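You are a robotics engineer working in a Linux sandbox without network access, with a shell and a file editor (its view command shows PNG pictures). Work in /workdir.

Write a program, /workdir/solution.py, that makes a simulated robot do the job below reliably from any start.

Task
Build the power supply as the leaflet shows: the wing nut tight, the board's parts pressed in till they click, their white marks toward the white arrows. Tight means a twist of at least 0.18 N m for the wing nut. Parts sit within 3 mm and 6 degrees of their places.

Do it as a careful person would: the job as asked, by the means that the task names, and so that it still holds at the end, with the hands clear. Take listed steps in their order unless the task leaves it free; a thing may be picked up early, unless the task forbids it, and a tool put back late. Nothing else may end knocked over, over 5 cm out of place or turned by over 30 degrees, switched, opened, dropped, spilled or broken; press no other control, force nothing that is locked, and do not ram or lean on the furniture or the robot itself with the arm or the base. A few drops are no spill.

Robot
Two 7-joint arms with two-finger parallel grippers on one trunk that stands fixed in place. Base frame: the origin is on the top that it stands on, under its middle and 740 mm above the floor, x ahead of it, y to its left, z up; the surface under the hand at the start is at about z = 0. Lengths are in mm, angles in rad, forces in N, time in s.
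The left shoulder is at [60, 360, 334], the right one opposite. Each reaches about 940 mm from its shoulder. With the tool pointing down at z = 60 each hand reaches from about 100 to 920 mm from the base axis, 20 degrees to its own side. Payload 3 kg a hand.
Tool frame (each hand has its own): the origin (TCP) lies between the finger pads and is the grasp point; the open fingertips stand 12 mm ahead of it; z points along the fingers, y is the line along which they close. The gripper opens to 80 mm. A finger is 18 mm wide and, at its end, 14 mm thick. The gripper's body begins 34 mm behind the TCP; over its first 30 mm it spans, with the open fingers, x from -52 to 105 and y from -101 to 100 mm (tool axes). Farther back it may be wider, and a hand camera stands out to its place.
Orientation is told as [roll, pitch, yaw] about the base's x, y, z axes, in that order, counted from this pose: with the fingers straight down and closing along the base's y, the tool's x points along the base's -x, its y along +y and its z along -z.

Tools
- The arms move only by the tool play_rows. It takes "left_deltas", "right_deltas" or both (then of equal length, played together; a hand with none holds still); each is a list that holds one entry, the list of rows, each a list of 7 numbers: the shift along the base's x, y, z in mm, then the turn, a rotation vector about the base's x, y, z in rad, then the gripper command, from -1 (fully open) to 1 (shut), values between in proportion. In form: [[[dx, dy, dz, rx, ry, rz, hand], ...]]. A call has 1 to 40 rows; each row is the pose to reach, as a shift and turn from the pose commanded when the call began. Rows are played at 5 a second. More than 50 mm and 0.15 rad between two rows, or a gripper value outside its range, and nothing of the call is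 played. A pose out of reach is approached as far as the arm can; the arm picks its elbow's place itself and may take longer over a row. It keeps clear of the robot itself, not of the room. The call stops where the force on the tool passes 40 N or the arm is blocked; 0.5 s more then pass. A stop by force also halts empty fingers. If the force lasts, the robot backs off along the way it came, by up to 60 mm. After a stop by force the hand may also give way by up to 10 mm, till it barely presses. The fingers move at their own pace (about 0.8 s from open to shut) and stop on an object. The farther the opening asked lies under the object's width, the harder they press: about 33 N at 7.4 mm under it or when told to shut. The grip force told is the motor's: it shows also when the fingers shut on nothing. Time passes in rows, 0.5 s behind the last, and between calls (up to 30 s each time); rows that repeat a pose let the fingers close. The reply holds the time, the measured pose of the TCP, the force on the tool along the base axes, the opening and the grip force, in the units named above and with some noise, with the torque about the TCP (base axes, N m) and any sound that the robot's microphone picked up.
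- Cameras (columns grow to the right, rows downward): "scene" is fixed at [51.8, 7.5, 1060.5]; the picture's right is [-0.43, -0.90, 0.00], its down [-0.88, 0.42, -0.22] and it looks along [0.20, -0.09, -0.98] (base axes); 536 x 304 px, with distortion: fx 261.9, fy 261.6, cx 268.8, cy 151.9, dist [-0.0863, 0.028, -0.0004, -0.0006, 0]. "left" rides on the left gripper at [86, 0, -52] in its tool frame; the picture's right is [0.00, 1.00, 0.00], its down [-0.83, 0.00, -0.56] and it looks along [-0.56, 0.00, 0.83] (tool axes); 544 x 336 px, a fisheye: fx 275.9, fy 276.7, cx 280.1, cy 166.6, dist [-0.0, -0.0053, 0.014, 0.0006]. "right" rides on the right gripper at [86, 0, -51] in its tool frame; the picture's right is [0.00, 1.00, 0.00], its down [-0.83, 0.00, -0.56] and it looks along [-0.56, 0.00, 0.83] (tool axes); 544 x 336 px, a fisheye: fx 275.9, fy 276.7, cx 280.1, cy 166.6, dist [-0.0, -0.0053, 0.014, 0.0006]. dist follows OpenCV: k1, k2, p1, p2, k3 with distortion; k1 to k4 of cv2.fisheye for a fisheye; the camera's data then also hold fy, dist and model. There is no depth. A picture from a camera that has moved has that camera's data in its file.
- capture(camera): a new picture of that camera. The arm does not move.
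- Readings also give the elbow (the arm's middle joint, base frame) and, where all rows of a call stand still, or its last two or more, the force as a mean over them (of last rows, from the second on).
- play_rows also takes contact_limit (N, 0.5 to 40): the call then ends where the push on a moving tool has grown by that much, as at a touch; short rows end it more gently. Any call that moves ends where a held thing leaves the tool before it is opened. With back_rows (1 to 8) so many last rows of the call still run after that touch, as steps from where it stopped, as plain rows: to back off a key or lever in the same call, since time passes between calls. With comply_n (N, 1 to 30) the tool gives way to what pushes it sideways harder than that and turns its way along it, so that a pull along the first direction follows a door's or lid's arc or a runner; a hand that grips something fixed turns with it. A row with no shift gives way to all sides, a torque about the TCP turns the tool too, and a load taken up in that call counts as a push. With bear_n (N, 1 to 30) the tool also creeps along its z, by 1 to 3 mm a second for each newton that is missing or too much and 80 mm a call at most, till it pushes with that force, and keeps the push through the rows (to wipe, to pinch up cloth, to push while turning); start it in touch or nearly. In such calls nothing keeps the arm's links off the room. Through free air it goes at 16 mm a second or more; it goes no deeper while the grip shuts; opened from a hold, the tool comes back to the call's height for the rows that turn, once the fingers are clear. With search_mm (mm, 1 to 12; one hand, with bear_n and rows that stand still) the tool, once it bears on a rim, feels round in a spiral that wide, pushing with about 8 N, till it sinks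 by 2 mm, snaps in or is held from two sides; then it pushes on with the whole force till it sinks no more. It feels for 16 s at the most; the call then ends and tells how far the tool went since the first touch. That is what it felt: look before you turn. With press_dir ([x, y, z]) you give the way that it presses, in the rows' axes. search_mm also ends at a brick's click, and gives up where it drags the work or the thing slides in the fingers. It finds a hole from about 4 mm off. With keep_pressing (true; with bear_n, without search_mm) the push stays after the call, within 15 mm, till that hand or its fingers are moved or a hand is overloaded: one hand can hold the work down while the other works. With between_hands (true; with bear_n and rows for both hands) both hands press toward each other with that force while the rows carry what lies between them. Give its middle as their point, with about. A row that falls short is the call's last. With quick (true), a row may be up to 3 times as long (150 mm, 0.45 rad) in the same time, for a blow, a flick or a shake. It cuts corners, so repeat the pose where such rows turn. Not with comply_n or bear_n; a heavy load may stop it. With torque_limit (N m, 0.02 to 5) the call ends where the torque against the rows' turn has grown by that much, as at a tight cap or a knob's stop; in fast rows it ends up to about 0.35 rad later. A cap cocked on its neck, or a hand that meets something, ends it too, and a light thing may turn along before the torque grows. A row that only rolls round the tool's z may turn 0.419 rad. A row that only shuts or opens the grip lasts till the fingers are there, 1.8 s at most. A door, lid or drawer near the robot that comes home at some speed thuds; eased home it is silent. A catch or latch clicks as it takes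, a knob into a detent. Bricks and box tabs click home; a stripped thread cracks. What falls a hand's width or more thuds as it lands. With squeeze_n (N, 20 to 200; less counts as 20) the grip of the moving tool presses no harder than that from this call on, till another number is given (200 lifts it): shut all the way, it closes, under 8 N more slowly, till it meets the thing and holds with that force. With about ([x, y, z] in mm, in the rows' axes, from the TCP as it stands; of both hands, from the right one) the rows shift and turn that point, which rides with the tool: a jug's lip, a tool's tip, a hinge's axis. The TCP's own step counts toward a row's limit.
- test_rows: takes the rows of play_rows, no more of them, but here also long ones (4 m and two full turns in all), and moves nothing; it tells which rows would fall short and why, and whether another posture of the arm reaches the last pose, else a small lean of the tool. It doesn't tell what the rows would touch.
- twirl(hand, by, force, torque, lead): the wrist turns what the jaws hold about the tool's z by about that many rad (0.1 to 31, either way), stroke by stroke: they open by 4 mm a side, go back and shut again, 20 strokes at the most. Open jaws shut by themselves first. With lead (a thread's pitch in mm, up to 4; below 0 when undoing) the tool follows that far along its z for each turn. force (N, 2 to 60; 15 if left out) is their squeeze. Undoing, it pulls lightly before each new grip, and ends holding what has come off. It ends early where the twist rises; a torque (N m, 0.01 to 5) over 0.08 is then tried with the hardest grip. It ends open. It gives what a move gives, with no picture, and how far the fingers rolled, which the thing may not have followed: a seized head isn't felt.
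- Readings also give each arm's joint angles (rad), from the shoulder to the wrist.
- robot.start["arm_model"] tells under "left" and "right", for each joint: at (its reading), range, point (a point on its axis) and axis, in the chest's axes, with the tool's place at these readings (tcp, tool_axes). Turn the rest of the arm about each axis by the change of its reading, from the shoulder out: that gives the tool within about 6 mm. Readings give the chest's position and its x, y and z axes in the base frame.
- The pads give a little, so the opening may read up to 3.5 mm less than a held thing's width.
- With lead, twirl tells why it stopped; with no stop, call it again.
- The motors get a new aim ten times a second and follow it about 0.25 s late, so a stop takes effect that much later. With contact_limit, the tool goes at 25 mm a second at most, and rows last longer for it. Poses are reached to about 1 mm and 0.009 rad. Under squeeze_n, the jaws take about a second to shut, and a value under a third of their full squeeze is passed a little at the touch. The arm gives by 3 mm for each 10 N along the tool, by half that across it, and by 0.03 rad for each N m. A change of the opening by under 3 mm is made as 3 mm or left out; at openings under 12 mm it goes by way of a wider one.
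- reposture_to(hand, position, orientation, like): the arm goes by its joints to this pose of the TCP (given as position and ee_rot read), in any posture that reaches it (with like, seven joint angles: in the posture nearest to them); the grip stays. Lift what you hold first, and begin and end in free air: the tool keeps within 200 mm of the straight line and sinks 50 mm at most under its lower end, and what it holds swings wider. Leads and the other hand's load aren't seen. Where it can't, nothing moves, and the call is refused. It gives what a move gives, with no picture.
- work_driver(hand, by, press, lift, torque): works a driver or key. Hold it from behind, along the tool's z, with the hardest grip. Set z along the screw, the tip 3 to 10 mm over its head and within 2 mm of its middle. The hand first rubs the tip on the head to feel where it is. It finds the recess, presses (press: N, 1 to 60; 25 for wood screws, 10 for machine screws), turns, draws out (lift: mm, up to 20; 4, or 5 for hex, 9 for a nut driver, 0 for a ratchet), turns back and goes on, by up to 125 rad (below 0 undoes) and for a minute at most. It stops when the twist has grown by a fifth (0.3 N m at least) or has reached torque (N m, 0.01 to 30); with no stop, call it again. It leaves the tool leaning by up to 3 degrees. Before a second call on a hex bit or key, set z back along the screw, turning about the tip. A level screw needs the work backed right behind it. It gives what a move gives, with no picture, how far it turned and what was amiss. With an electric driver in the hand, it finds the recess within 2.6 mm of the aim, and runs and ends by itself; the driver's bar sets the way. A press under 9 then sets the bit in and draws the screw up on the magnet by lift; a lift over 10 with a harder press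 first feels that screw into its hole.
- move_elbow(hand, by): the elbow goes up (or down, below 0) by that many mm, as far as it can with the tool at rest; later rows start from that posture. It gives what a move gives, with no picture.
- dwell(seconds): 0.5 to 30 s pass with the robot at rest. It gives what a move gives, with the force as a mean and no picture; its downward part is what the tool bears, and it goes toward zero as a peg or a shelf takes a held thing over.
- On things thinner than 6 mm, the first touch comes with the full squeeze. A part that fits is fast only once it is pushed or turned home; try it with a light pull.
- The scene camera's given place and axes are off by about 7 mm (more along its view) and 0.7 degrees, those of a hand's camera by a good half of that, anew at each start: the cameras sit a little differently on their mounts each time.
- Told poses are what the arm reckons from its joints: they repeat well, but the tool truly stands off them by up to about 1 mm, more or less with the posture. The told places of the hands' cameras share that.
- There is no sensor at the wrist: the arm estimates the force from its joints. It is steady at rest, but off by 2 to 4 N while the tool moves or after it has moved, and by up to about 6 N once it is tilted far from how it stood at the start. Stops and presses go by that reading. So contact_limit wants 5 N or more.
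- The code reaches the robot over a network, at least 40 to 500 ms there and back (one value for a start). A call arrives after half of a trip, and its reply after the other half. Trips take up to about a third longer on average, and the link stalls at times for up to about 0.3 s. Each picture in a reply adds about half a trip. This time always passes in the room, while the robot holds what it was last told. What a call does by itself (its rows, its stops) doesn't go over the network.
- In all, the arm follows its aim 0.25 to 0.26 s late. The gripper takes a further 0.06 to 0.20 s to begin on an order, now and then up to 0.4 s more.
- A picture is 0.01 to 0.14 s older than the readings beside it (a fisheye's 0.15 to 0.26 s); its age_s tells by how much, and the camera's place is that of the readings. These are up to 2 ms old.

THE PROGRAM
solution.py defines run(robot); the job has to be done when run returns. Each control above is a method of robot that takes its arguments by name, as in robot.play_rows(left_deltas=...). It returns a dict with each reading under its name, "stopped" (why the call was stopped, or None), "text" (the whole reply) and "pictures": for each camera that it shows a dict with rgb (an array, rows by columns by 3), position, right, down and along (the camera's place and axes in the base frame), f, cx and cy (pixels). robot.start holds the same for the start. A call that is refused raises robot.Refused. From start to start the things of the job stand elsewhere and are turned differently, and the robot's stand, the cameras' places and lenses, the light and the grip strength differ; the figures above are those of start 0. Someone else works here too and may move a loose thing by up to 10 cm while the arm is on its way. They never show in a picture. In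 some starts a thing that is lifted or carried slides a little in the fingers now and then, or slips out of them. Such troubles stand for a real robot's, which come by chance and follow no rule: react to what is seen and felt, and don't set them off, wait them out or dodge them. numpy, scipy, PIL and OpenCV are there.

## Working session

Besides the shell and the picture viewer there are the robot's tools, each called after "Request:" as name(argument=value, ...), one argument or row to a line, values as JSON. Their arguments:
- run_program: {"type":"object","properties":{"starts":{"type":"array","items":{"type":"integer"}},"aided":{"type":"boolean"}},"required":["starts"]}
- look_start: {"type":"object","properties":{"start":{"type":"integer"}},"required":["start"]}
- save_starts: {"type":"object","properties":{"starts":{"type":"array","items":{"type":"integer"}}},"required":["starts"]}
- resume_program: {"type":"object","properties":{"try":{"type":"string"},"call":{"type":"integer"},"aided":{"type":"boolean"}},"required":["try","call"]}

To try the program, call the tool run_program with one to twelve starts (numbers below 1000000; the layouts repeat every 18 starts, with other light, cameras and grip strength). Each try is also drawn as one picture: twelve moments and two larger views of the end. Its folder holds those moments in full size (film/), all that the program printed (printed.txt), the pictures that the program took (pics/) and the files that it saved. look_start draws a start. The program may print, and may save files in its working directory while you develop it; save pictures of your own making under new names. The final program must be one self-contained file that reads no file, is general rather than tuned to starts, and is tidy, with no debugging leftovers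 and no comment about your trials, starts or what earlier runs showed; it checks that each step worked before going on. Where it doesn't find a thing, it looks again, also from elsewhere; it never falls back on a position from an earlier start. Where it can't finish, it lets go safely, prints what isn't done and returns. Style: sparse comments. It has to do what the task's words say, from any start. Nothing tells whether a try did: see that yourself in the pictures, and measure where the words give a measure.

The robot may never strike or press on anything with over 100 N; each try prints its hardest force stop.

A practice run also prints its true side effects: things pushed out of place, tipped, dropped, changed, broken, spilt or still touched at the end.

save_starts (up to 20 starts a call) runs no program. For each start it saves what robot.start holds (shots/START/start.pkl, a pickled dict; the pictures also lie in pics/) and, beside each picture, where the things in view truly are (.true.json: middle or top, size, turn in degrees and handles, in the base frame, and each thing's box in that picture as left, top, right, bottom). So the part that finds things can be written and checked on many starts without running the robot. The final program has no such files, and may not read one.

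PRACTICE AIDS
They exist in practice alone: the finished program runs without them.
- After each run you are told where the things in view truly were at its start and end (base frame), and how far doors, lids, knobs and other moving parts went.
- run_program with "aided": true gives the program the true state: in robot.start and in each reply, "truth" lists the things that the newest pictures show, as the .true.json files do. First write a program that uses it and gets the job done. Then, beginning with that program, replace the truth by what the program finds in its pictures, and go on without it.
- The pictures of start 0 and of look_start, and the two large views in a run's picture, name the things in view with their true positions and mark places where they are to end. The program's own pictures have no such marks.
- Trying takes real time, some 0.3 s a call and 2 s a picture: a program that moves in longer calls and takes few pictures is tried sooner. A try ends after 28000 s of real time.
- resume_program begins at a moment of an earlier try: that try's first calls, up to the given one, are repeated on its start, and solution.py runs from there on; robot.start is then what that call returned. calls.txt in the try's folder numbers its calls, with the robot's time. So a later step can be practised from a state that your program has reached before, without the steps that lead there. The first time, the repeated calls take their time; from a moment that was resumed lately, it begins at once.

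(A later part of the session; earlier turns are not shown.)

```bash
cd /workdir && cat src/3*.py
```

```text
# ---------------------------------------------------------------- pictures and fitting

class View:
    """A hand camera's picture. `tool` is the hand's pose, `mount` the camera's pose on the hand."""

    def __init__(self, picture, hand, tool, mount, opening, balance=1.0):
        self.rgb = (picture["rgb"] * balance).astype(np.float32)
        self.glaring = picture["rgb"] > 248
        self.focal = np.array([picture["f"], picture["fy"]])
        self.centre = np.array([picture["cx"], picture["cy"]])
        self.bend = np.r_[np.asarray(picture["dist"])[::-1], 1.0]
        self.hand, self.tool, self.mount, self.opening = hand, tool, mount, opening
        self.hiding = []

    @property
    def camera(self):
        return self.tool @ self.mount

    def free_pixels(self, obstacles):
        """True inside the picture's rim, where none of the obstacles shows."""
        height, width = self.rgb.shape[:2]
        pixels = grid(np.arange(1, width, 2.0), np.arange(1, height, 2.0))
        free = self.inside(pixels) & np.isinf(cast(obstacles, self.rays(pixels))[0])
        free = cv2.erode(free.reshape(height // 2, -1).astype(np.uint8), np.ones((3, 3)))
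        return cv2.resize(free, (width, height), interpolation=cv2.INTER_NEAREST)

    @cached_property
    def odds(self):
        """The paints' odds, blank at the picture's rim and where the own hand shows."""
        return paint_odds(self) * self.free_pixels(self.obstacles()[:3])

    def project(self, points):
        across = np.hypot(points[..., 0], points[..., 1]) + 1e-9
        angle = np.minimum(np.arctan2(across, points[..., 2]), 1.5)
        scale = angle * np.polyval(self.bend, angle ** 2) / across
        return points[..., :2] * scale[..., None] * self.focal + self.centre

    def rays(self, pixels):
        flat = (pixels - self.centre) / self.focal
        bent = angle = np.linalg.norm(flat, axis=-1) + 1e-9
        for _ in range(6):
            angle = bent / np.polyval(self.bend, angle ** 2)
        return np.concatenate([flat * (np.sin(angle) / bent)[..., None], np.cos(angle)[..., None]], -1)

    def pixels(self, points):
        return self.project(carry(inverse(self.camera), points))

    def inside(self, pixels, border=3):
        size = np.array(self.rgb.shape[1::-1])
        within = np.all((pixels > border) & (pixels < size - 1 - border), -1)
        return within & (np.linalg.norm(pixels - self.centre, axis=-1) < 1.05 * self.focal[0])

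    def obstacles(self):
        """The own hand and other known things in the way, in the camera's frame."""
        own = hand_shapes(self.opening, inverse(self.mount), PAD_SEEN)[:2] + [(PALM_SEEN, inverse(self.mount))]
        return own + [(shape, inverse(self.camera) @ place) for shape, place in self.hiding]


def sample(image, pixels):
    flat = pixels.reshape(len(pixels), -1, 2).astype(np.float32)
    values = cv2.remap(image, flat[..., 0], flat[..., 1], cv2.INTER_CUBIC, borderMode=cv2.BORDER_REPLICATE)
    return values.reshape(pixels.shape[:-1] + image.shape[2:])


class Edges:
    """The edge pieces of a shape that a view should show, with the contrast found across each."""

    STEP = 0.5

    def __init__(self, view, shape, place, reach, background):
        ends = carry(place, shape.ends)
        middle = ends.mean(1)
        facing = np.einsum("nfk,nk->nf", shape.faces @ place[:3, :3].T, unit(middle)) < 0
        pixels = view.project(ends)
        along = pixels[:, 1] - pixels[:, 0]
        length = np.linalg.norm(along, axis=1)
        shown = np.where(shape.smooth, facing[:, 0] != facing[:, 1], facing.any(1))
        index = np.flatnonzero(shown & (length > 1) & view.inside(view.project(middle), reach + 2))
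        spot, across = view.project(middle[index]), unit(along[index]) @ [[0, 1], [-1, 0]]
        probes = view.rays(spot + np.array([0, -0.9, 0.9])[:, None, None] * across).reshape(-1, 3)
        found = cast([(shape, place)] + view.obstacles(), probes, background)
        depth, paint, normal, owner = (a.reshape((3, len(index)) + a.shape[1:]) for a in found)
        distance = np.linalg.norm(middle[index], axis=1)
        hidden = (depth[0] < distance - 0.7) | ((owner > 0) & (depth < distance)).any(0)
        same = paint[1] == paint[2]
        crease = np.sum(normal[1] * normal[2], 1) < 0.85
        keep = ~hidden & (~same | crease) & (owner[1:] == 0).any(0)
        self.view, self.index = view, index[keep]
        self.points = shape.ends[self.index].mean(1)
        self.spot, self.across, self.outline = spot[keep], across[keep], ~same[keep]
        self.weight = np.minimum(length[self.index] / 6, 1) * np.where(self.outline, 1, 0.5)
        self.offsets = np.arange(-reach, reach + 0.1, self.STEP)
        self.contrast = np.zeros((0, len(self.offsets)))
        if len(self.index):
            self.measure(along[self.index], paint[1, keep], paint[2, keep])

    def measure(self, along, before, after):
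        steps = np.r_[self.offsets[0] - np.array([2, 1]) * self.STEP, self.offsets,
                      self.offsets[-1] + np.array([1, 2]) * self.STEP]
        grid = (self.spot[:, None, None] + self.across[:, None, None] * steps[:, None, None]
                + along[:, None, None] * np.linspace(-0.4, 0.4, 5)[:, None])
        profile = sample(self.view.rgb, grid).mean(2)
        slope = (profile[:, 4:] - profile[:, :-4] + profile[:, 3:-1] - profile[:, 1:-3]) / (6 * self.STEP)
        expected = COLOURS[after] - COLOURS[before]
        signed = (np.linalg.norm(expected, axis=1) > 85) & ~SHADE_UNKNOWN[before] & ~SHADE_UNKNOWN[after]
        size = np.linalg.norm(slope, axis=2)
        matching = np.maximum(np.einsum("nsk,nk->ns", slope, unit(expected)), 0.25 * size)
        self.contrast = np.where(signed[:, None], matching, size)
        self.clear = self.contrast / (self.contrast + 2.5 + 0.05 * profile[:, 2:-2].mean(2))

    def expected(self, place):
        return np.sum((self.view.project(carry(place, self.points)) - self.spot) * self.across, 1)

    def nearest(self, expected, width):
        """Offset and trust of the best peak of contrast near each expected offset."""
        left, middle, right = self.contrast[:, :-2], self.contrast[:, 1:-1], self.contrast[:, 2:]
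        peaks = self.offsets[1:-1] + self.STEP * np.clip(
            0.5 * (right - left) / np.maximum(2 * middle - left - right, 1e-6), -1, 1)
        merit = self.clear[:, 1:-1] ** 2 * ((middle >= left) & (middle > right))
        merit = merit * np.exp(-0.5 * ((peaks - expected[:, None]) / width) ** 2)
        rows, best = np.arange(len(peaks)), merit.argmax(1)
        return peaks[rows, best], merit[rows, best]


def fit_edges(views, shape, locate, spread, reaches=(6, 3, 2), background="mat"):
    """Finds the numbers for which locate(numbers, view), the shape's pose in each camera, suits the pictures.

    The numbers start at zero and are expected within `spread`. Also gives the share of edges that were found.
    """
    spread = np.asarray(spread, float)
    numbers, share = np.zeros(len(spread)), 0.0
    for reach in reaches:
        sets = [Edges(view, shape, locate(numbers, view), reach + 1, background) for view in views]
        sets = [edges for edges in sets if len(edges.index)]
        if not sets:
            return numbers, 0.0

        def offsets(values):
            return [edges.expected(locate(values, edges.view)) for edges in sets]

        origin, base = numbers.copy(), np.concatenate(offsets(numbers))
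        slopes = np.array([np.concatenate(offsets(numbers + step * 1e-3)) - base
                           for step in np.diag(spread)]).T * 1e3
        cuts = np.cumsum([len(edges.index) for edges in sets])[:-1]
        weight = np.concatenate([edges.weight for edges in sets])
        for width in np.geomspace(0.7 * reach, max(0.25 * reach, 0.6), 6):
            now = base + slopes @ ((numbers - origin) / spread)
            found, trust = np.hstack([edges.nearest(at, width) for edges, at in zip(sets, np.split(now, cuts))])
            weighted = slopes.T * (trust * weight / (0.7 * width) ** 2)
            numbers = numbers + spread * np.linalg.solve(weighted @ slopes + np.eye(len(spread)),
                                                         weighted @ (found - now) - numbers / spread)
        outline = weight * np.concatenate([edges.outline for edges in sets])
        share = np.sum(np.minimum(trust / 0.3, 1) * outline) / (np.sum(outline) + 3)
    return numbers, share



def log_colour(rgb):
    """Brightness and two hue coordinates."""
    red, green, blue = np.moveaxis(np.log(rgb + 6.0), -1, 0)
    return (red + green + blue) / 3, red - green, blue - green


def odds_table():
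    """For each paint and colour, the log of how much better that paint explains it than the surroundings do."""
    rgb = (np.indices((LEVELS,) * 3).reshape(3, -1).T * 16 / (LEVELS - 1)) ** 2
    shade, warm, cool = log_colour(rgb)
    noise = 2 * np.sum(1 / (rgb + 6.0) ** 2, -1)
    chances = np.zeros((len(PAINTS), len(rgb)))
    for row, (name, (colour, hue_spread, shade_spread)) in zip(chances, PAINTS.items()):
        gloss = 0 if name in ("mat", "hole", "other") else 1
        for sheen, share in ((0, 0.55), (22, 0.22), (55, 0.12), (110, 0.06), (200, 0.05)):
            lit = np.multiply(colour, 1 + sheen / 28) if name in METALS else np.add(colour, gloss * sheen)
            usual = log_colour(np.minimum(lit, 255))
            share *= 0.2 if sheen > 100 and name not in METALS else 1
            variance = (hue_spread / (1 + gloss * sheen / 150)) ** 2 + noise
            misfit = ((warm - usual[1]) ** 2 + (cool - usual[2]) ** 2) / variance + ((shade - usual[0]) / shade_spread) ** 2
            row += share * np.exp(-0.5 * misfit) / (variance * shade_spread)
    stray = 0.1 * chances[PAINT["other"]] + 0.02
    odds = np.log((chances + stray) / (0.7 * chances[PAINT["mat"]] + 0.3 * chances.mean(0) + stray))
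    odds[PAINT["other"]] = 0
    return np.clip(odds, -3, 3).astype(np.float32).reshape(-1, LEVELS, LEVELS, LEVELS)


LEVELS = 65
ODDS = odds_table()


def paint_odds(view):
    rgb = cv2.GaussianBlur(np.where(view.glaring, 255, np.minimum(view.rgb, 255)), (0, 0), 0.6)
    red, green, blue = np.moveaxis(np.rint(np.sqrt(rgb) * (LEVELS - 1) / 16).astype(int), -1, 0)
    return ODDS[:, red, green, blue]


def colour_scores(view, shape, places, shifts=np.zeros((1, 3)), samples=900):
    """How well the picture's colours suit the shape at each place, for each shift of it; in mm^2 of evidence."""
    odds, to_camera = view.odds, inverse(view.camera)
    scores = np.zeros((len(places), len(shifts)))
    for row, place in zip(scores, places):
        seen = to_camera @ place
        outline = view.project(carry(seen, shape.corners))
        low, high = outline.min(0), outline.max(0)
        step = max(np.sqrt(np.prod(high - low) / samples), 0.8)
        pixels = grid(*(np.arange(first + step / 2, last, step) for first, last in zip(low, high)))
        rays = view.rays(pixels)
        depth, paint, _ = shape.cast(seen, rays)
        shown = depth < cast(view.obstacles(), rays)[0]
        moves = view.pixels(place[:3, 3] + shifts) - view.project(seen[:3, 3])
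        columns, rows = np.moveaxis(np.rint(pixels[shown] + moves[:, None]).astype(int), -1, 0)
        found = odds[paint[shown], np.clip(rows, 0, odds.shape[1] - 1), np.clip(columns, 0, odds.shape[2] - 1)]
        row[:] = found @ (depth[shown] * step / view.focal[0]) ** 2
    return scores


def untwist(frame):
    return np.r_[frame[:3, 3], Rotation.from_matrix(frame[:3, :3]).as_rotvec()]


def sight_board(view, place, reaches=(12, 8, 5, 3, 2), spread=(5, 5, 5, 0.02, 0.02, 0.02)):
    """The board's pose in the camera's frame, and the share of its edges that were found."""
    seen = inverse(view.camera) @ place
    ahead = shift(z=abs(seen[:3, 2] @ seen[:3, 3] / seen[2, 2]))
    numbers, share = fit_edges([view], BOARD, lambda n, _: ahead @ twist(n) @ inverse(ahead) @ seen, spread, reaches)
    return ahead @ twist(numbers) @ inverse(ahead) @ seen, share


def solve_mount(sightings, board):
    """The camera's pose on the hand and the board's place, from (tool pose, board in the camera) pairs."""
    middle = shift(0, -45, PCB_TOP)

    def unpack(numbers):
        return TOLD_MOUNT @ twist(numbers[:6]), board @ twist(np.r_[numbers[6:9], 0, 0, numbers[9]])

    def misfit(numbers):
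        mount, place = unpack(numbers)
        errors = [untwist(inverse(place @ middle) @ tool @ mount @ seen @ middle) / np.repeat([0.5, 0.0025], 3)
                  for tool, seen in sightings]
        return np.r_[np.ravel(errors), numbers / [4, 4, 5, 0.01, 0.01, 0.01, 30, 30, 0.6, 0.2]]

    return unpack(least_squares(misfit, np.zeros(10), x_scale="jac").x)


def set_down(shape, spot, spin):
    """The pose of a shape that rests on the bench at that spot, turned by `spin`."""
    return shift(spot[0], spot[1], -carry(spin, shape.corners)[:, 2].min()) @ spin


def underside(shape, place):
    return carry(place, shape.corners)[:, 2].min()


def refine(views, shape, place, spread, reaches=(5, 3, 2), background="mat", axes=np.eye(4)):
    """Fits the shape's edges, moving it along and turning it about the given axes.

    The views of the first one's hand are trusted; those of the other hand may be a little offset."""
    pivot = pose(place[:3, 3], axes[:3, :3])
    within = inverse(pivot) @ place
    mixed = any(view.hand != views[0].hand for view in views)

    def seen(numbers, view):
        offset = shift(*numbers[6:]) if view.hand != views[0].hand else np.eye(4)
        return inverse(view.camera) @ offset @ pivot @ twist(numbers) @ within

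    numbers, share = fit_edges(views, shape, seen, tuple(spread) + (0.7,) * 3 * mixed, reaches, background)
    return pivot @ twist(numbers) @ within, share


def best_places(views, shape, places, shifts, count, samples=500):
    """The most likely poses by colour, no two of them alike: (score, pose)."""
    scores = sum(colour_scores(view, shape, places, shifts, samples) for view in views) / len(views)
    found = []
    for k in np.argsort(-scores.max(1)):
        place = shift(*shifts[scores[k].argmax()]) @ places[k]
        if all(gap(place, other)[1] > 25 for _, other in found):
            found.append((scores[k].max(), place))
        if len(found) == count:
            break
    return found


def best_guise(views, shape, place, guises, margin=0):
    """The pose, turned in itself so that the marks fit. The first guise is favoured by the margin."""
    places = [place @ guise for guise in guises]
    scores = sum(colour_scores(view, shape, places, samples=2500)[:, 0] for view in views) / len(views)
    scores[0] += margin
    return places[scores.argmax()]


def read_marks(views, kind, place, margin=0):
    guises = [end @ turn("z", spin) for end in kind.ends for spin in kind.spins]
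    if len(guises) > 1:
        place = best_guise(views, kind.shape, place, guises, margin)
    if kind.spins is FINE:
        fitted = refine(views, kind.shape, place, (0.5, 0.5, 0.5, 0.005, 0.005, 0.1), (4, 3, 2), "other", place)[0]
        place = place @ turn("z", heading((inverse(place) @ fitted)[:, 0]))
    return place


def evidence(views, kind, place):
    """The colour score of a part for each mm^2 of its outline: about 2 where it is, below 0 on the bare mat."""
    scores = [colour_scores(view, kind.shape, [place], samples=1500)[0, 0] for view in views]
    return np.mean(scores) / np.prod(np.sort(np.ptp(kind.shape.corners, axis=0)) ** (0.5, 0.5, 1))


ANY_TURN = [pose(axes=axes) for axes in Rotation.random(700, random_state=0).as_matrix()]


def settle(views, kind, place, flat):
    """Fits a part that lies flat on the bench, or leans anyhow."""
    axis = place[:3, 1 if kind is KINDS["fuse"] else 2]
    rolls = abs(axis[2]) < 0.5 and not kind.pinches[0].yaws
    spread = (2, 2, 0.5, 0.15 if rolls else 0.005, 0.005, 0.15) if flat else (2, 2, 2, 0.2, 0.2, 0.2)
    for reaches in ((7, 5, 3), (4, 3, 2)):
        place = read_marks(views, kind, place)
        place = set_down(kind.shape, place[:2, 3], pose(axes=place[:3, :3])) if flat else place
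        place, share = refine(views, kind.shape, place, spread, reaches, axes=turn("z", heading(axis)))
    return place, share


def locate(views, kind, spot, reach):
    """The pose of a part that lies or leans near the spot, and the share of its edges found."""
    steps = np.linspace(-reach, reach, 11 + int(reach / 3))
    shifts, found = grid(steps, steps, [0]), []
    for poses, count, flat, merit in ((resting_poses(kind, spot, kind.rests[:1]), 2, True, 1.0),
                                      (resting_poses(kind, spot, kind.rests[1:]), 2, True, 0.88),
                                      ([set_down(kind.shape, spot, spin) for spin in ANY_TURN], 5, False, 0.85)):
        for _, place in best_places(views, kind.shape, poses, shifts, count, 250) if poses else []:
            place, share = settle(views, kind, place, flat)
            found.append((merit * share * max(evidence(views, kind, place) + 1, 0.01) ** 0.5, share, place))
        if max(found, key=lambda fit: fit[0])[1] > 0.8:
            break
    debug("locate", [(round(m, 2), round(s, 2), round(lean(p))) for m, s, p in found])
    _, share, place = max(found, key=lambda fit: fit[0])
    return place, share


def relocate_held(views, kind, place):
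    """The pose of a part that may have slid or swung between the first view's pads, and the share of its edges found."""
    own = views[0]
    sight, closing = unit(place[:3, 3] - own.camera[:3, 3]), own.tool[:3, 1]
    shifts = np.outer(np.arange(-20, 20.1, 1.0), unit(np.cross(sight, closing)))
    places = [shift(*place[:3, 3] + sight * depth) @ twist(np.r_[0, 0, 0, closing * swing]) @ pose(axes=place[:3, :3])
              for depth in np.arange(-16, 16.1, 4 / len(views)) for swing in np.radians(np.arange(-72, 73, 8))]
    scores = sum(colour_scores(view, kind.shape, places, shifts, 700)
                 / np.array([np.sum((each[:3, 3] - view.camera[:3, 3]) ** 2) for each in places])[:, None]
                 * np.sum((place[:3, 3] - view.camera[:3, 3]) ** 2) for view in views)
    starts = [shift(*shifts[scores[k].argmax()]) @ places[k] for k in np.argsort(-scores.max(1))[:6]]
    fits = [refine(views, kind.shape, start, (3, 0.3, 3, 0.01, 0.12, 0.005), (6, 4, 3, 2), "other", own.tool)
            for start in starts + [place]]
    return max(fits, key=lambda fit: fit[1])

# ---------------------------------------------------------------- finding things on the bench

CELL = 3.0
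BENCH_X, BENCH_Y = np.arange(0, 720, CELL), np.arange(-690, 690, CELL)


def white_balance(views):
    """The gains that give the mat, which fills most of the bench, its usual colour."""
    points, colours = grid(np.arange(120, 520, 8.0), np.arange(-520, 520, 8.0), [0]), []
    for view in views:
        pixels = view.pixels(points)
        near = np.linalg.norm(points[:, :2] - view.camera[:2, 3], axis=1) < 330
        colours.append(sample(view.rgb, pixels[near & view.inside(pixels)]))
    colours = np.vstack(colours)
    blueness = colours[:, 2] / (colours[:, 0] + colours[:, 1] + 12)
    return COLOURS[PAINT["mat"]] / np.median(colours[blueness > np.quantile(blueness, 0.4)], 0)


def bench_map(views, layer, height):
    """The mean of what the views show at that height over the bench, the nearer ones counting more."""
    points = grid(BENCH_X, BENCH_Y, [height])
    total, weights = np.zeros((2, len(points)))
    for view in views:
        sight = points - view.camera[:3, 3]
        pixels = view.pixels(points).astype(np.float32).reshape(len(BENCH_Y), -1, 2)
        value, free = (cv2.remap(image.astype(np.float32), pixels, None, cv2.INTER_LINEAR).ravel()
                       for image in (layer(view), view.free_pixels(view.obstacles())))
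        weight = (free > 0.99) * (400 / np.linalg.norm(sight, axis=1)) ** 4
        total, weights = total + weight * value, weights + weight
    return (total / (weights + 0.02)).reshape(len(BENCH_Y), -1)


def patches(marked, least):
    """The bench points of each connected patch of at least that area, the largest first."""
    labels, count = ndimage.label(marked, np.ones((3, 3)))
    found = [np.argwhere(labels == k + 1) for k in range(count)]
    found = [np.c_[BENCH_X[cells[:, 1]], BENCH_Y[cells[:, 0]]] for cells in found if len(cells) * CELL ** 2 >= least]
    return sorted(found, key=len, reverse=True)


def off_mat(view):
    """The pixels that differ from the mat around them."""
    strange = np.dstack(log_colour(cv2.GaussianBlur(view.rgb, (0, 0), 0.7))) - log_colour(COLOURS[PAINT["mat"]])
    strange = (strange / (0.8, 0.15, 0.15)).astype(np.float32)
    matlike = np.exp(-0.5 * np.sum(strange ** 2, 2, keepdims=True))
    around = cv2.GaussianBlur(np.dstack([matlike * strange, matlike]), (0, 0), 18)
    return np.sum((strange - around[..., :3] / (around[..., 3:] + 0.12)) ** 2, 2) > 1


def filled_map(views, height):
    """Where something stands on the mat."""
    bare = patches(bench_map(views, lambda view: ~off_mat(view), height) > 0.7, 0)[0]
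    inside = np.zeros((len(BENCH_Y), len(BENCH_X)), np.uint8)
    cv2.fillConvexPoly(inside, cv2.convexHull(np.rint((bare - (BENCH_X[0], BENCH_Y[0])) / CELL).astype(np.int32)), 1)
    return bench_map(views, off_mat, height) * cv2.erode(inside, np.ones((5, 5)))


def match(layers, yaws):
    """The pose at which weighted rectangles (x, y, dx, dy, weight) collect the most from their maps."""
    offsets = grid(*[np.arange(-85, 86) * CELL] * 2)
    found = []
    for yaw in yaws:
        local, total = offsets @ turn("z", yaw)[:2, :2], 0
        for image, rectangles in layers:
            kernel = sum(weight * np.all(np.abs(local - (x, y)) < (dx / 2, dy / 2), 1) for x, y, dx, dy, weight in rectangles)
            total = total + cv2.filter2D(image, -1, kernel.reshape(171, 171) * 1.0, borderType=cv2.BORDER_CONSTANT)
        row, column = np.unravel_index(total.argmax(), total.shape)
        found.append((total.max() * CELL ** 2, BENCH_X[column], BENCH_Y[row], yaw))
    score, x, y, yaw = max(found)
    return score, shift(x, y) @ turn("z", yaw)


def find_board(views):
    filled = filled_map(views, 7)
    green = bench_map(views, lambda view: view.odds[PAINT["pcb"]] > 0.5, PCB_TOP)
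    score, place = match([(filled, [(0, 0, 150, 320, 2), (0, 0, 190, 360, -1)]),
                          (green, [(0, -47, 136, 214, 2), (0, 0, 150, 320, -1)])], range(-180, 180, 4))
    debug("board", score)
    if score < 30000:
        return None
    place = refine(best_views(views, place[:3, 3], 3), BOARD, place, (6, 6, 3, 0.005, 0.005, 0.04), (8, 5, 3))[0]
    return shift(*place[:2, 3]) @ turn("z", heading(place[:, 0]))


def find_leaflet(views):
    score, place = match([(bench_map(views, off_mat, 0), [(60, 0, 120, 420, 1), (-10, 0, 20, 420, -4),
                                                         (15, 225, 30, 30, -3), (15, -225, 30, 30, -3)])], range(-30, 31))
    debug("leaflet", score)
    return place if score > 15000 else None


def find_holder(views):
    filled = filled_map(views, 7)
    score, place = match([(filled, [(0, 0, 52, 230, 2), (0, 0, 90, 268, -1)])], range(-90, 90, 2))
    debug("holder", score)
    if score < 4000:
        return None
    views = best_views(views, place[:3, 3], 3)
    place = best_guise(views, HOLDER, place, HALF_TURNS)
    return refine(views, HOLDER, place, (4, 4, 0.5, 0.002, 0.002, 0.03))[0]


def resting_poses(kind, spot, rests):
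    """The poses in which a part can lie at a spot."""
    poses = []
    for rest in rests:
        level = abs(rest[2, 2]) > 0.99
        yaws = [0] if level and (kind.round or len(kind.spins) > 4) else range(0, 360, 15)
        spins = [0] if level else kind.spins[::max(len(kind.spins) // 4, 1)]
        poses += [set_down(kind.shape, spot, turn("z", yaw) @ rest @ turn("z", spin)) for yaw in yaws for spin in spins]
    return poses


def overlap(kind, place, spot):
    """The share that a patch and the part's footprint have in common."""
    def covered(points):
        return np.min([kind.bulk.distance(place, np.c_[points, np.full(len(points), z)]) for z in (3, 8)], 0) < 2.5

    common = covered(spot).sum()
    return common / (len(spot) + covered(place[:2, 3] + CELL * grid(*[np.arange(-14, 15)] * 2)).sum() - common)


def find_parts(views, kinds, doubtful):
    """A pose or None for each of the kinds, from the patches on the mat that nothing known explains.

    With `doubtful`, unusual poses and poor matches count too."""
    spots = [spot for spot in patches(filled_map(views, 6) > 0.6, 90) if len(spot) * CELL ** 2 < 9000][:24]
    scores, places = np.zeros((len(kinds), len(spots))), {}
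    for column, spot in enumerate(spots):
        near = best_views(views, np.r_[spot.mean(0), 8], 2)
        reach = max(7, np.ptp(spot, axis=0).max() / 4)
        shifts = grid(*[np.linspace(-reach, reach, 9)] * 2, [0])
        for row, kind in enumerate(kinds):
            if (id(kind), column) not in places:
                poses = resting_poses(kind, spot.mean(0), kind.rests if doubtful else kind.rests[:1])
                score, place = best_places(near, kind.shape, poses, shifts, 1, 200)[0]
                score *= overlap(kind, place, spot) ** 2
                if score > 30:
                    score *= refine(near, kind.shape, place, (2, 2, 1, 0.03, 0.03, 0.15), (3, 2, 1))[1]
                places[id(kind), column] = score, place
            scores[row, column] = max(places[id(kind), column][0], 0)
    found = [None] * len(kinds)
    for row, column in zip(*linear_sum_assignment(np.sqrt(scores), maximize=True)):
        debug(row, spots[column].mean(0), scores[row, column], np.sort(scores[row])[-2:], np.sort(scores[:, column])[-2:])
        if scores[row, column] > (3 if doubtful else 30):
            found[row] = places[id(kinds[row]), column][1]
    return found


def best_views(views, spot, count):
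    """The views that show the spot unhidden and largest."""
    def merit(view):
        around = spot + 14 * grid([-1, 0, 1], [-1, 0, 1], [0])
        seen = carry(inverse(view.camera), around)
        distance = np.linalg.norm(seen, axis=1)
        free = view.inside(view.project(seen)) & (cast(view.obstacles(), unit(seen))[0] > distance)
        return free.mean() ** 2 / distance.mean()
    merits = [merit(view) for view in views]
    return [views[k] for k in np.argsort(merits)[::-1][:count] if merits[k] >= 0.35 * max(merits)]
```

```bash
cd /workdir && cat src/4*.py src/5*.py
```

```text
# ---------------------------------------------------------------- grasps

class Field:
    """Distances to a shape, in a table."""

    def __init__(self, shape, step):
        self.low, self.step = shape.corners.min(0) - 12, step
        xs, ys, zs = (np.arange(low, high + 12 + step, step) for low, high in zip(self.low, shape.corners.max(0)))
        self.table = np.array([shape.distance(np.eye(4), grid([x], ys, zs)).reshape(len(ys), -1) for x in xs], np.float32)

    def distance(self, points):
        cells = np.clip(((points - self.low) / self.step + 0.5).astype(int), 0, np.array(self.table.shape) - 1)
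        return self.table[cells[..., 0], cells[..., 1], cells[..., 2]]


PALM_FIELD, FINGER_FIELD = Field(PALM, 2.0), Field(FINGER, 0.5)


def hand_distance(points, opening):
    """How far points, given in the tool's frame, are from the hand."""
    mirrored = points.copy()
    mirrored[..., 1] = np.abs(points[..., 1]) - opening / 2
    return np.minimum(PALM_FIELD.distance(points), FINGER_FIELD.distance(mirrored))


@cache
def hand_points(opening):
    points = np.vstack([carry(place, shape.ends[:, 0]) for shape, place in hand_shapes(opening)])
    return points[np.unique(np.rint(points / 2), axis=0, return_index=True)[1]]


def hand_room(tool, opening, things):
    """The gap between the hand and the nearest of the things, up to 10 mm."""
    points, room = carry(tool, hand_points(round(opening, 1))), 10.0
    for shape, place in things:
        if shape.distance(place, carry(tool, [(0, 0, -70)]))[0] < 170:
            theirs = carry(inverse(tool) @ place, shape.ends[:, 0])
            room = min(room, shape.distance(place, points).min(), hand_distance(theirs, opening).min())
    return room


@dataclass(eq=False)
class Grasp:
    tool: np.ndarray        # in the part's frame
    width: float
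    cost: float
    way: tuple              # which pinch, yaw and tilt


@cache
def pinch_table(pinch, tilt):
    """Levels on the part's axis and depths in the jaws for a pinch, with costs. Long contacts cost little."""
    breadth, low, high = pinch.breadth, pinch.low, pinch.high
    face = grid(np.linspace(-breadth, breadth, 1 + 2 * int(breadth)), [0], np.linspace(low, high, 1 + 2 * int(high - low)))
    spots = (grid(np.arange(low - 9, high + 9, 0.5 if high - low < 15 else 1.5), [3]) if tilt % 180 == 0
             else grid(np.arange(low - 6, high + 6.1, 2.0), np.arange(1.5, 11.6, 1.0)))
    rows = []
    for level, depth in spots:
        touch = carry(inverse(shift(z=level) @ turn("y", tilt) @ DOWN @ shift(z=3 - depth)), face)[:, ::2]
        touch = touch[np.all(np.abs(touch) < 8.6, 1)]
        if len(touch) > 2:
            span, margin = np.sqrt(12 * touch.var(0).sum()), 9 - np.abs(touch.mean(0)).max()
            rows.append((level, depth, (max(15 - span, 0) / 7) ** 2 + (max(8 - margin, 0) / 4) ** 2))
    return np.array(sorted(rows, key=lambda row: row[2])).reshape(-1, 3)


def grasps(kind, place, tilts, most_lean, start=0):
    """The pinches of a part at that place that come from above and clear the bench, cheapest first.

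    The yaws round a cylinder are counted from `start`."""
    found = []
    for number, pinch in enumerate(kind.pinches):
        base = place @ pinch.frame
        for yaw, tilt in grid(pinch.yaws or np.arange(0, 360, 30) + start, tilts):
            frame = turn("z", yaw) @ turn("y", tilt) @ DOWN
            upward = (base @ frame)[2, :3]
            leaning, slope = np.degrees([np.arccos(np.clip(-upward[2], -1, 1)), np.arcsin(min(abs(upward[1]), 1))])
            if leaning > most_lean or slope > (35 if pinch.yaws else 20):
                continue
            rows = pinch_table(pinch, tilt)
            lowest = (hand_points(pinch.width + 7) @ upward).min()
            rows = rows[base[2, 3] + rows[:, 0] * base[2, 2] - rows[:, 1] * upward[2] + lowest > 0.6]
            for level, depth, cost in rows[np.unique(rows[:, 0], return_index=True)[1]]:
                found.append(Grasp(pinch.frame @ shift(z=level) @ frame @ shift(z=-depth), pinch.width,
                                   cost + 0.5 * (leaning / 45) ** 2 + (slope / 15) ** 2, (number, yaw, tilt)))
    return sorted(found, key=lambda grasp: grasp.cost)


def hands_apart(lift, finals):
    """The gaps between a hand that holds a part and another in each of the final grasps, all of one width."""
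    steps = inverse(lift.tool) @ np.array([final.tool for final in finals])
    back, gaps = np.linalg.inv(steps), np.full(len(finals), 10.0)
    for stride, own_play, their_play in ((13, 0, HANDOVER_PLAY), (1, 0, HANDOVER_PLAY), (1, HANDOVER_PLAY, 0)):
        own, theirs = lift.width + own_play, finals[0].width + their_play
        for frames, moved, fixed in ((steps, theirs, own), (back, own, theirs)):
            clear, points = gaps > 2, hand_points(moved)[::stride]
            points = points[points[:, 2] > -90] @ frames[clear, :3, :3].transpose(0, 2, 1) + frames[clear, None, :3, 3]
            gaps[clear] = np.minimum(gaps[clear], hand_distance(points, fixed).min(1))
    return gaps


HANDOVER_PLAY = 8

# ---------------------------------------------------------------- arms

# Balls round an arm that stands straight up: the joint that carries each, x, y, z over the base, radius.
LINK_BALLS = np.array([
    (0, 0, 0, 165, 60), (0, 0, 0, 215, 60), (0, 0, -15, 265, 64), (0, 0, -25, 325, 62), (0, 0, -78, 333, 58),
    (1, 0, 78, 333, 58), (1, 0, 25, 341, 62), (1, 0, 15, 400, 64), (1, 0, 0, 450, 60), (1, 0, 0, 500, 60),
    (2, 0, 0, 555, 60), (2, 41, 15, 602, 66), (2, 82, 0, 649, 60), (2, 82, 60, 649, 58),
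    (3, 82, -60, 649, 58), (3, 41, -15, 697, 66), (3, 0, 0, 745, 60), (4, 0, 0, 800, 60), (4, 0, 12, 855, 56),
    (4, 0, 70, 880, 37), (4, 0, 82, 920, 38), (4, 0, 88, 960, 39), (4, 0, 88, 995, 43), (4, 0, 88, 1033, 47),
    (5, 0, 0, 1033, 57), (5, -44, 0, 1025, 54), (5, -88, 0, 1050, 48), (5, -88, 0, 990, 47), (6, -88, 0, 1112, 50)])
CARRIERS = LINK_BALLS[:, 0]
FIRST_FREE, FIRST_FOREARM, FIRST_WRIST, FIRST_HAND = 7, 19, 24, len(LINK_BALLS)


def hand_balls(opening):
    """Balls (x, y, z, radius) in the tool's frame that enclose the hand."""
    balls = [(0, y, z, 27) for y in np.linspace(-84, 84, 7) for z in (-51, -82)]
    balls += [(-36, 0, -60, 29), (50, 0, -70, 18), (88, 0, -51, 21), (0, 0, -120, 52)]
    balls += [(0, side * (opening / 2 + y), z, r) for side in (-1, 1) for y, z, r in ((7, 3, 15), (17, -20, 18))]
    return np.array(balls, float)


def ball_gaps(centres, radii, other_centres, other_radii):
    """For each of the first balls, the distance from its surface to the nearest of the others."""
    squares = (np.sum(centres ** 2, -1)[..., None] + np.sum(other_centres ** 2, -1)[:, None]
               - 2 * centres @ other_centres.transpose(0, 2, 1))
    return (np.sqrt(np.abs(squares)) - other_radii).min(-1) - radii


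def segment_distance(points, first, last):
    run = last - first
    share = np.clip(np.sum((points - first) * run, -1) / np.sum(run * run, -1), 0, 1)
    return np.linalg.norm(points - first - share[..., None] * run, axis=-1)


class Arm:
    """One arm's kinematics and its present state."""

    def __init__(self, hand, start):
        model, chest = start["arm_model"][hand], np.array(start["chest position"])
        self.hand = hand
        self.pivots, self.axes = np.array(model["point"]) + chest, unit(np.array(model["axis"]))
        self.rest, (self.low, self.high) = np.array(model["at"]), np.array(model["range"]).T
        self.rest_tool = pose(model["tcp"] + chest, Rotation.from_matrix(np.transpose(model["tool_axes"])).as_matrix())
        self.crosses = np.array([np.cross(np.eye(3), axis) for axis in self.axes])
        self.shoulder = self.pivots[0]
        self.side = np.sign(self.shoulder[1])
        self.low, self.high = np.maximum(self.low, -MOST_BEND), np.minimum(self.high, MOST_BEND)
        spins, offsets = (each[0, CARRIERS] for each in self.links(np.zeros(7)))
        self.link_centres = np.einsum("ba,bac->bc", LINK_BALLS[:, 1:4] + self.shoulder * (1, 1, 0) - offsets, spins)
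        self.refused = []
        self.read(start)
        self.aim, self.asked = self.tool, self.opening
        self.mount, self.balance = TOLD_MOUNT, 1.0
        self.load = None

    def read(self, reply):
        angles = Rotation.from_euler("xyz", reply[self.hand + "_ee_rot"])
        self.tool = pose(reply[self.hand + "_position"], angles.as_matrix()) @ DOWN
        self.joints = np.array(reply[self.hand + "_joint angles"])
        self.opening = reply[self.hand + "_width"]
        self.force = np.array(reply[self.hand + "_wrist_force"])
        self.moment = np.array(reply[self.hand + "_moment"])

    def links(self, joints):
        """How each link is turned and shifted from its rest, for rows of joint angles."""
        angles = (np.atleast_2d(joints) - self.rest)[..., None, None]
        spins = np.eye(3) + np.sin(angles) * self.crosses + (1 - np.cos(angles)) * (self.crosses @ self.crosses)
        offsets = self.pivots[..., None] - spins @ self.pivots[..., None]
        for j in range(1, 7):
            spins[:, j], offsets[:, j] = spins[:, j - 1] @ spins[:, j], spins[:, j - 1] @ offsets[:, j] + offsets[:, j - 1]
        return spins, offsets[..., 0]

    def forward(self, joints):
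        """Tool positions and axes, and the joints' pivots and axes, for rows of joint angles."""
        spins, offsets = self.links(joints)
        return (spins[:, 6] @ self.rest_tool[:3, 3] + offsets[:, 6], spins[:, 6] @ self.rest_tool[:3, :3],
                (spins @ self.pivots[..., None])[..., 0] + offsets, (spins @ self.axes[..., None])[..., 0])

    def tool_at(self, joints):
        position, spin = self.forward(joints)[:2]
        return pose(position[0], spin[0])

    def solve(self, target, seeds, steps=40):
        """Joint angles near the seeds that reach the target, which of them do, and how nimble they are."""
        joints = np.atleast_2d(seeds).copy()
        for _ in range(steps):
            position, spin, pivots, axes = self.forward(joints)
            turning = Rotation.from_matrix(target[:3, :3] @ spin.transpose(0, 2, 1)).as_rotvec()
            error = np.c_[(target[:3, 3] - position) / 400, turning]
            rates = np.concatenate([np.cross(axes, position[:, None] - pivots) / 400, axes], 2)
            square = rates.transpose(0, 2, 1) @ rates
            if np.abs(error).max() < 2e-4:
                break
            step = (rates @ np.linalg.solve(square + 1e-3 * np.eye(6), error[..., None]))[..., 0]
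            step *= np.minimum(1, 0.5 / (np.abs(step).max(1, keepdims=True) + 1e-9))
            joints = np.clip(joints + step, self.low + 0.07, self.high - 0.07)
        return joints, np.linalg.norm(error, axis=1) < 2e-3, np.sqrt(np.abs(np.linalg.eigvalsh(square)[:, 0]))

    def balls(self, joints):
        """Centres and radii of the balls round the links, the hand and its load."""
        spins, offsets = self.links(joints)
        carried = np.vstack([hand_balls(self.opening)] + ([self.load.ball()] if self.load else []))
        centres = np.vstack([self.link_centres, carry(self.rest_tool, carried[:, :3])])
        carriers = np.r_[CARRIERS, [6] * len(carried)]
        return ((spins[:, carriers] @ centres[..., None])[..., 0] + offsets[:, carriers],
                np.r_[LINK_BALLS[:, 4], carried[:, 3]])

    def parking(self, spot):
        """A posture out of the way. If the other hand is to work near this arm's base, it turns its back on the spot."""
        ahead, inward = (spot[:2] - self.shoulder[:2]) * (1, -self.side)
        if np.hypot(ahead, inward) < 290:
            return np.r_[np.clip(np.arctan2(inward, ahead) - np.pi, -2.7, -1.3), FOLDED]
        return np.r_[min(self.joints[0], -1.3) if np.abs(self.joints[1:] - FOLDED).max() < 0.2 else -1.3, FOLDED]


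FOLDED = np.array([-0.15, 0, 2.05, 0, 1.2, 0])
MOST_BEND = np.array([4, 4, 2.1, 2.91, 4, 4, 4])


def camera_pose(picture):
    axes = np.c_[picture["right"], picture["down"], picture["along"]]
    return pose(picture["position"], Rotation.from_matrix(axes).as_matrix())


# ---------------------------------------------------------------- moving

MAST = np.array([[10, 0, 70], [-172, 0, 900]], float)
CEILING, BACK, SIDE_TABLES = 870, -560, Shape(1e3).box(0, 1740, 4000, 2000, 0, 290).box(0, -1740, 4000, 2000, 0, 290)
MAST_FOOT = Shape(12).box(-10, 0, 165, 60, 0, 100, "other").rod(0, 0, 100, 0, 60, "other")
ARM_FOOT = Shape(12).rod(0, 0, 150, 0, 150, taper=0.85).box(-85, 0, 140, 190, 0, 25).box(-70, 0, 140, 130, 0, 130)
ARM_TRUNK = Shape(1e3).rod(0, 0, 190, 0, 400).box(-85, 0, 150, 220, 0, 130)
FIXTURES = [(MAST_FOOT, np.eye(4)), (ARM_FOOT, shift(60, 360)), (ARM_FOOT, shift(60, -360))]


class Motion:
    """Moves the arms without touching the room, the things on the bench or each other."""

    def __init__(self, robot):
        self.robot = robot
        self.arms = [Arm(hand, robot.start) for hand in HANDS]
        self.random = np.random.default_rng(0)
        self.reply, self.clicked = robot.start, False

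    def bulk(self):
        """Rough shapes and places of all that stands in the room."""
        raise NotImplementedError

    def other(self, arm):
        return self.arms[1 - self.arms.index(arm)]

    def call(self, control, **arguments):
        try:
            self.reply = getattr(self.robot, control)(**arguments)
        except self.robot.Refused as refusal:
            raise Refusal(str(refusal)) from None
        self.clicked |= any(line.startswith("heard") and ("snap" in line or "click" in line)
                            for line in self.reply["text"].splitlines())
        for arm in self.arms:
            arm.read(self.reply)
        "heard" in self.reply["text"] and debug("HEARD", said(self))
        for arm in self.arms:
            if arm.load and arm.opening < 0.4:
                debug("SLIPPED", said(self), arm.tool[:3, 3])
                arm.load, arm.aim = None, arm.tool
                raise Lost("it slipped out of the jaws")

    def fixed_distance(self, points):
        room = [points[..., 2], CEILING - points[..., 2], points[..., 0] - BACK, segment_distance(points, *MAST) - 30]
        return np.min(room + [shape.distance(place, points) for shape, place in
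                              FIXTURES + [(SIDE_TABLES, np.eye(4))] + self.bulk()], 0)

    def clearance(self, arm, joints, with_hand=True, partner=None):
        """The room that the arm has in each posture. `partner` is a planned posture of the other arm.

        The robot wants a margin between its links. The hand's room at the things is left out unless `with_hand`."""
        mate, joints = self.other(arm), np.atleast_2d(joints)
        (centres, radii), (theirs, their_radii) = arm.balls(joints), mate.balls(mate.joints if partner is None else partner)

        def gaps(first, others, sizes):
            return ball_gaps(centres[:, first:], radii[first:], others, sizes).min(1) - LINK_MARGIN

        outer = slice(FIRST_FREE, None if with_hand else FIRST_HAND)
        room = [(self.fixed_distance(centres[:, outer]) - radii[outer]).min(1),
                gaps(FIRST_FREE, theirs[:, :FIRST_HAND - 1], their_radii[:FIRST_HAND - 1]),
                gaps(FIRST_FOREARM, centres[:, :10], radii[:10]), gaps(FIRST_WRIST, centres[:, 10:14], radii[10:14]),
                ball_gaps(centres[:, outer], radii[outer], theirs[:, FIRST_HAND - 1:], their_radii[FIRST_HAND - 1:]).min(1)]
        return np.min(room + [np.abs(joints - refused).max(1) * 200 - 25 for refused in arm.refused], 0)

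    def postures(self, arm, stations, partner=None):
        """Postures at the first station from which the tool can glide through the others: (cost, joints), best first.

        The other arm is taken to be parked, unless `partner` gives its posture."""
        partner = self.other(arm).parking(stations[0][:3, 3]) if partner is None else partner
        seeds = self.random.uniform(arm.low, arm.high, (130, 7))
        seeds[:60, [1, 3, 5]] = self.random.normal((0, 2.2, 1), 0.4, (60, 3))
        seeds[:60, [0, 2, 4]] *= 0.4
        seeds[60:90, 1:6] = self.random.normal((0.3, -0.8, 2.7, 1.8, 0.3), (0.4, 0.5, 0.1, 0.5, 0.3), (30, 5))
        seeds[60:75, [2, 4]] *= -1
        seeds[0] = arm.joints
        first, good, nimble = arm.solve(stations[0], seeds)
        first, nimble = first[good], nimble[good]
        if not len(first):
            return []
        joints, slack = first, np.minimum(first - arm.low, arm.high - first)
        room = self.clearance(arm, first, partner=partner)
        for before, station in zip(stations, stations[1:]):
            distance, angle = gap(before, station)
            for step in blend(before, station, int(max(distance / 50, angle / 25)) + 1):
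                moved, good, now_nimble = arm.solve(step, joints, 12)
                good &= np.abs(moved - joints).max(1) < 0.7
                joints, nimble = moved, np.minimum(nimble, now_nimble)
                slack = np.minimum(slack, np.minimum(joints - arm.low, arm.high - joints))
                room = np.minimum(room, np.where(good, self.clearance(arm, joints, False, partner), -1))
        cost = (12 * np.sum(np.maximum(0.45 - slack, 0) ** 2, 1) + 60 * np.maximum(0.2 - nimble, 0) ** 2
                + (np.maximum(40 - room, 0) / 30) ** 2 + 0.04 * np.sum((first - arm.joints) ** 2, 1)
                + 0.12 * np.sum(first[:, [2, 4]] ** 2, 1) + 0.05 * first[:, 0] ** 2)
        order = [k for k in np.argsort(cost) if room[k] > 3 and slack[k].min() > 0.1 and nimble[k] > 0.04]
        return [(cost[k], first[k]) for k in order]

    def route(self, arm, goal):
        """Joint angles to pass on a clear way to the goal, or None."""
        ends = np.array([arm.joints, goal])
        tight = self.clearance(arm, ends)

        def free(first, last):
            line = np.linspace(first, last, int(np.abs(last - first).max() / 0.03) + 2)
            away = np.abs(line[:, None] - ends).max(2)
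            needed = np.minimum(25, (np.minimum(tight, 25) - 2 + 40 * np.maximum(away - 0.1, 0)).min(1))
            return all(np.all(self.clearance(arm, line[k::4]) > needed[k::4])
                       for k in (0, 2, 1, 3) if k < len(line))

        if free(*ends):
            return [goal]
        trees = [[(ends[0], None)], [(ends[1], None)]]
        for attempt in range(1200):
            grown, target = trees[attempt % 2], trees[1 - attempt % 2]
            wish = np.clip(self.random.normal(ends[0] + self.random.random() * (ends[1] - ends[0]),
                                              0.3 + attempt / 400), arm.low + 0.1, arm.high - 0.1)
            near = min(grown, key=lambda node: np.sum((node[0] - wish) ** 2))
            node = (near[0] + (wish - near[0]) * min(1, 0.7 / np.abs(wish - near[0]).max()), near)
            if not free(near[0], node[0]):
                continue
            grown.append(node)
            across = min(target, key=lambda other: np.sum((other[0] - node[0]) ** 2))
            if free(node[0], across[0]):
                head, tail = (node, across) if attempt % 2 == 0 else (across, node)
                way = lineage(head)[::-1] + lineage(tail)
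                short = [0]
                while short[-1] < len(way) - 1:
                    here = short[-1]
                    short.append(next(k for k in range(len(way) - 1, here, -1)
                                      if k == here + 1 or free(way[here], way[k])))
                return [way[k] for k in short[1:]]
        return None

    def travel(self, arm, goal, target=None):
        """Goes to a posture through free air; False if there is no way."""
        for _ in range(3):
            way = self.route(arm, goal)
            if way is None:
                debug("no route", arm.joints, goal)
                return False
            stops = np.vstack([np.linspace(first, last, int(np.abs((last - first) * SWING).max()) + 2)[1:]
                               for first, last in zip([arm.joints] + way, way)])
            if all(self.reposture(arm, joints, target if k == len(stops) - 1 else None)
                   for k, joints in enumerate(stops)):
                return True
        return False

    def reposture(self, arm, joints, target=None, splits=1):
        target = arm.tool_at(joints) if target is None else target
        axes = (target @ DOWN)[:3, :3]
        angles = [np.arctan2(axes[2, 1], axes[2, 2]), -np.arcsin(np.clip(axes[2, 0], -1, 1)), np.arctan2(axes[1, 0], axes[0, 0])]
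        try:
            self.call("reposture_to", hand=arm.hand, position=target[:3, 3].tolist(),
                      orientation=[float(angle) for angle in angles], like=joints.tolist())
        except Refusal:
            debug("refused", arm.hand, arm.joints, joints, self.other(arm).joints, self.clearance(arm, joints))
            arm.refused += [joints] * (splits == 0)
            return (splits > 0 and self.reposture(arm, (arm.joints + joints) / 2, None, splits - 1)
                    and self.reposture(arm, joints, target, splits - 1))
        arrived = gap(arm.tool, target)[0] < 4 and not self.reply["stopped"]
        (not arrived or np.abs(arm.joints - joints).max() > 0.2) and debug("reposture off", arm.hand, self.reply["stopped"], gap(arm.tool, target), arm.joints - joints, joints)
        arm.aim = target if arrived else arm.tool
        if self.reply["stopped"]:
            raise Trouble("the arm met something on its way")
        return arrived

    def reach(self, arm, stations, options=None):
        """Brings the tool to the first station, in a posture that suits the others; False if it cannot.

        The other arm makes way, unless it holds something."""
        mate, tried = self.other(arm), []
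        options = self.postures(arm, stations, mate.joints if mate.load else None) if options is None else options
        if options and not mate.load:
            self.park(mate, stations[0][:3, 3])
        for _, joints in options:
            if len(tried) < 3 and all(np.abs(joints - old).max() > 0.8 for old in tried):
                if self.travel(arm, joints, stations[0]):
                    return True
                tried.append(joints)
        return False

    def park(self, arm, spot=np.zeros(3)):
        """Takes the arm out of the way of the other one, which is to work at that spot."""
        goal = arm.parking(spot)
        if np.abs(arm.joints - goal).max() > 0.2 and not self.travel(arm, goal):
            self.glide(arm, shift(z=60) @ arm.aim)
            self.travel(arm, goal)

    def play(self, arm, targets, opening=None, **options):
        """Plays one row for each pose. Gives why the call was stopped, or None."""
        if opening is not None:
            arm.asked = opening
        grip = float(np.clip(1 - arm.asked / 40, -1, 1))
        rows = [[*(target[:3, 3] - arm.aim[:3, 3]).tolist(),
                 *Rotation.from_matrix(target[:3, :3] @ arm.aim[:3, :3].T).as_rotvec().tolist(), grip]
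                for target in targets]
        self.call("play_rows", **{arm.hand + "_deltas": [rows]}, **options)
        distance, angle = gap(arm.tool, targets[-1])
        astray = self.reply["stopped"] or "bear_n" in options or distance > 6 or angle > 2
        astray and not options and debug("astray", self.reply["stopped"], distance, angle, arm.joints)
        arm.aim = arm.tool if astray else targets[-1]
        return self.reply["stopped"]

    def glide(self, arm, target, step=30, opening=None, **options):
        """Moves the tool in a straight line, by `step` in each row. Tells whether it got there."""
        distance, angle = gap(arm.aim, target)
        count = min(int(max(distance / step, angle / 7)) + 1, 38)
        self.play(arm, blend(arm.aim, target, count) + [target], opening, **options)
        return arm.aim is target

    def move(self, arm, target, step=30):
        if not self.glide(arm, target, step):
            raise Trouble("the hand did not get where it should")

    def jaws(self, arm, opening):
        self.play(arm, [arm.aim] * 3, opening)

    def look(self, arm):
        shot = self.robot.capture(camera=arm.hand)
        picture = shot["pictures"][arm.hand]
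        tool = pose(arm.tool[:3, 3], camera_pose(picture)[:3, :3] @ TOLD_MOUNT[:3, :3].T)
        view = View(picture, arm.hand, tool, arm.mount, arm.opening, arm.balance)
        record(view, picture, self, shot)
        return view


LINK_MARGIN = 15
SWING = np.array([1.1, 1.1, 1.1, 1.1, 0.8, 0.8, 0.3])
TOLD_MOUNT = shift(86.5, 0, -51.7) @ turn("y", -34.2) @ turn("z", 90)


def blend(first, last, count):
    turning = Rotation.from_matrix(last[:3, :3] @ first[:3, :3].T).as_rotvec()
    return [pose(first[:3, 3] + (last[:3, 3] - first[:3, 3]) * share,
                 Rotation.from_rotvec(turning * share).as_matrix() @ first[:3, :3])
            for share in np.arange(1, count + 1) / count]


def lineage(node):
    return [] if node is None else [node[0]] + lineage(node[1])


def viewpoint(spot, yaw, tilt, distance):
    """The tool's pose at which the camera looks at the spot, `tilt` degrees off the vertical."""
    camera = turn("z", yaw) @ turn("y", 34.2 - tilt) @ DOWN @ pose(axes=TOLD_MOUNT[:3, :3])
    return shift(*spot) @ camera @ shift(z=-distance) @ inverse(TOLD_MOUNT)
```

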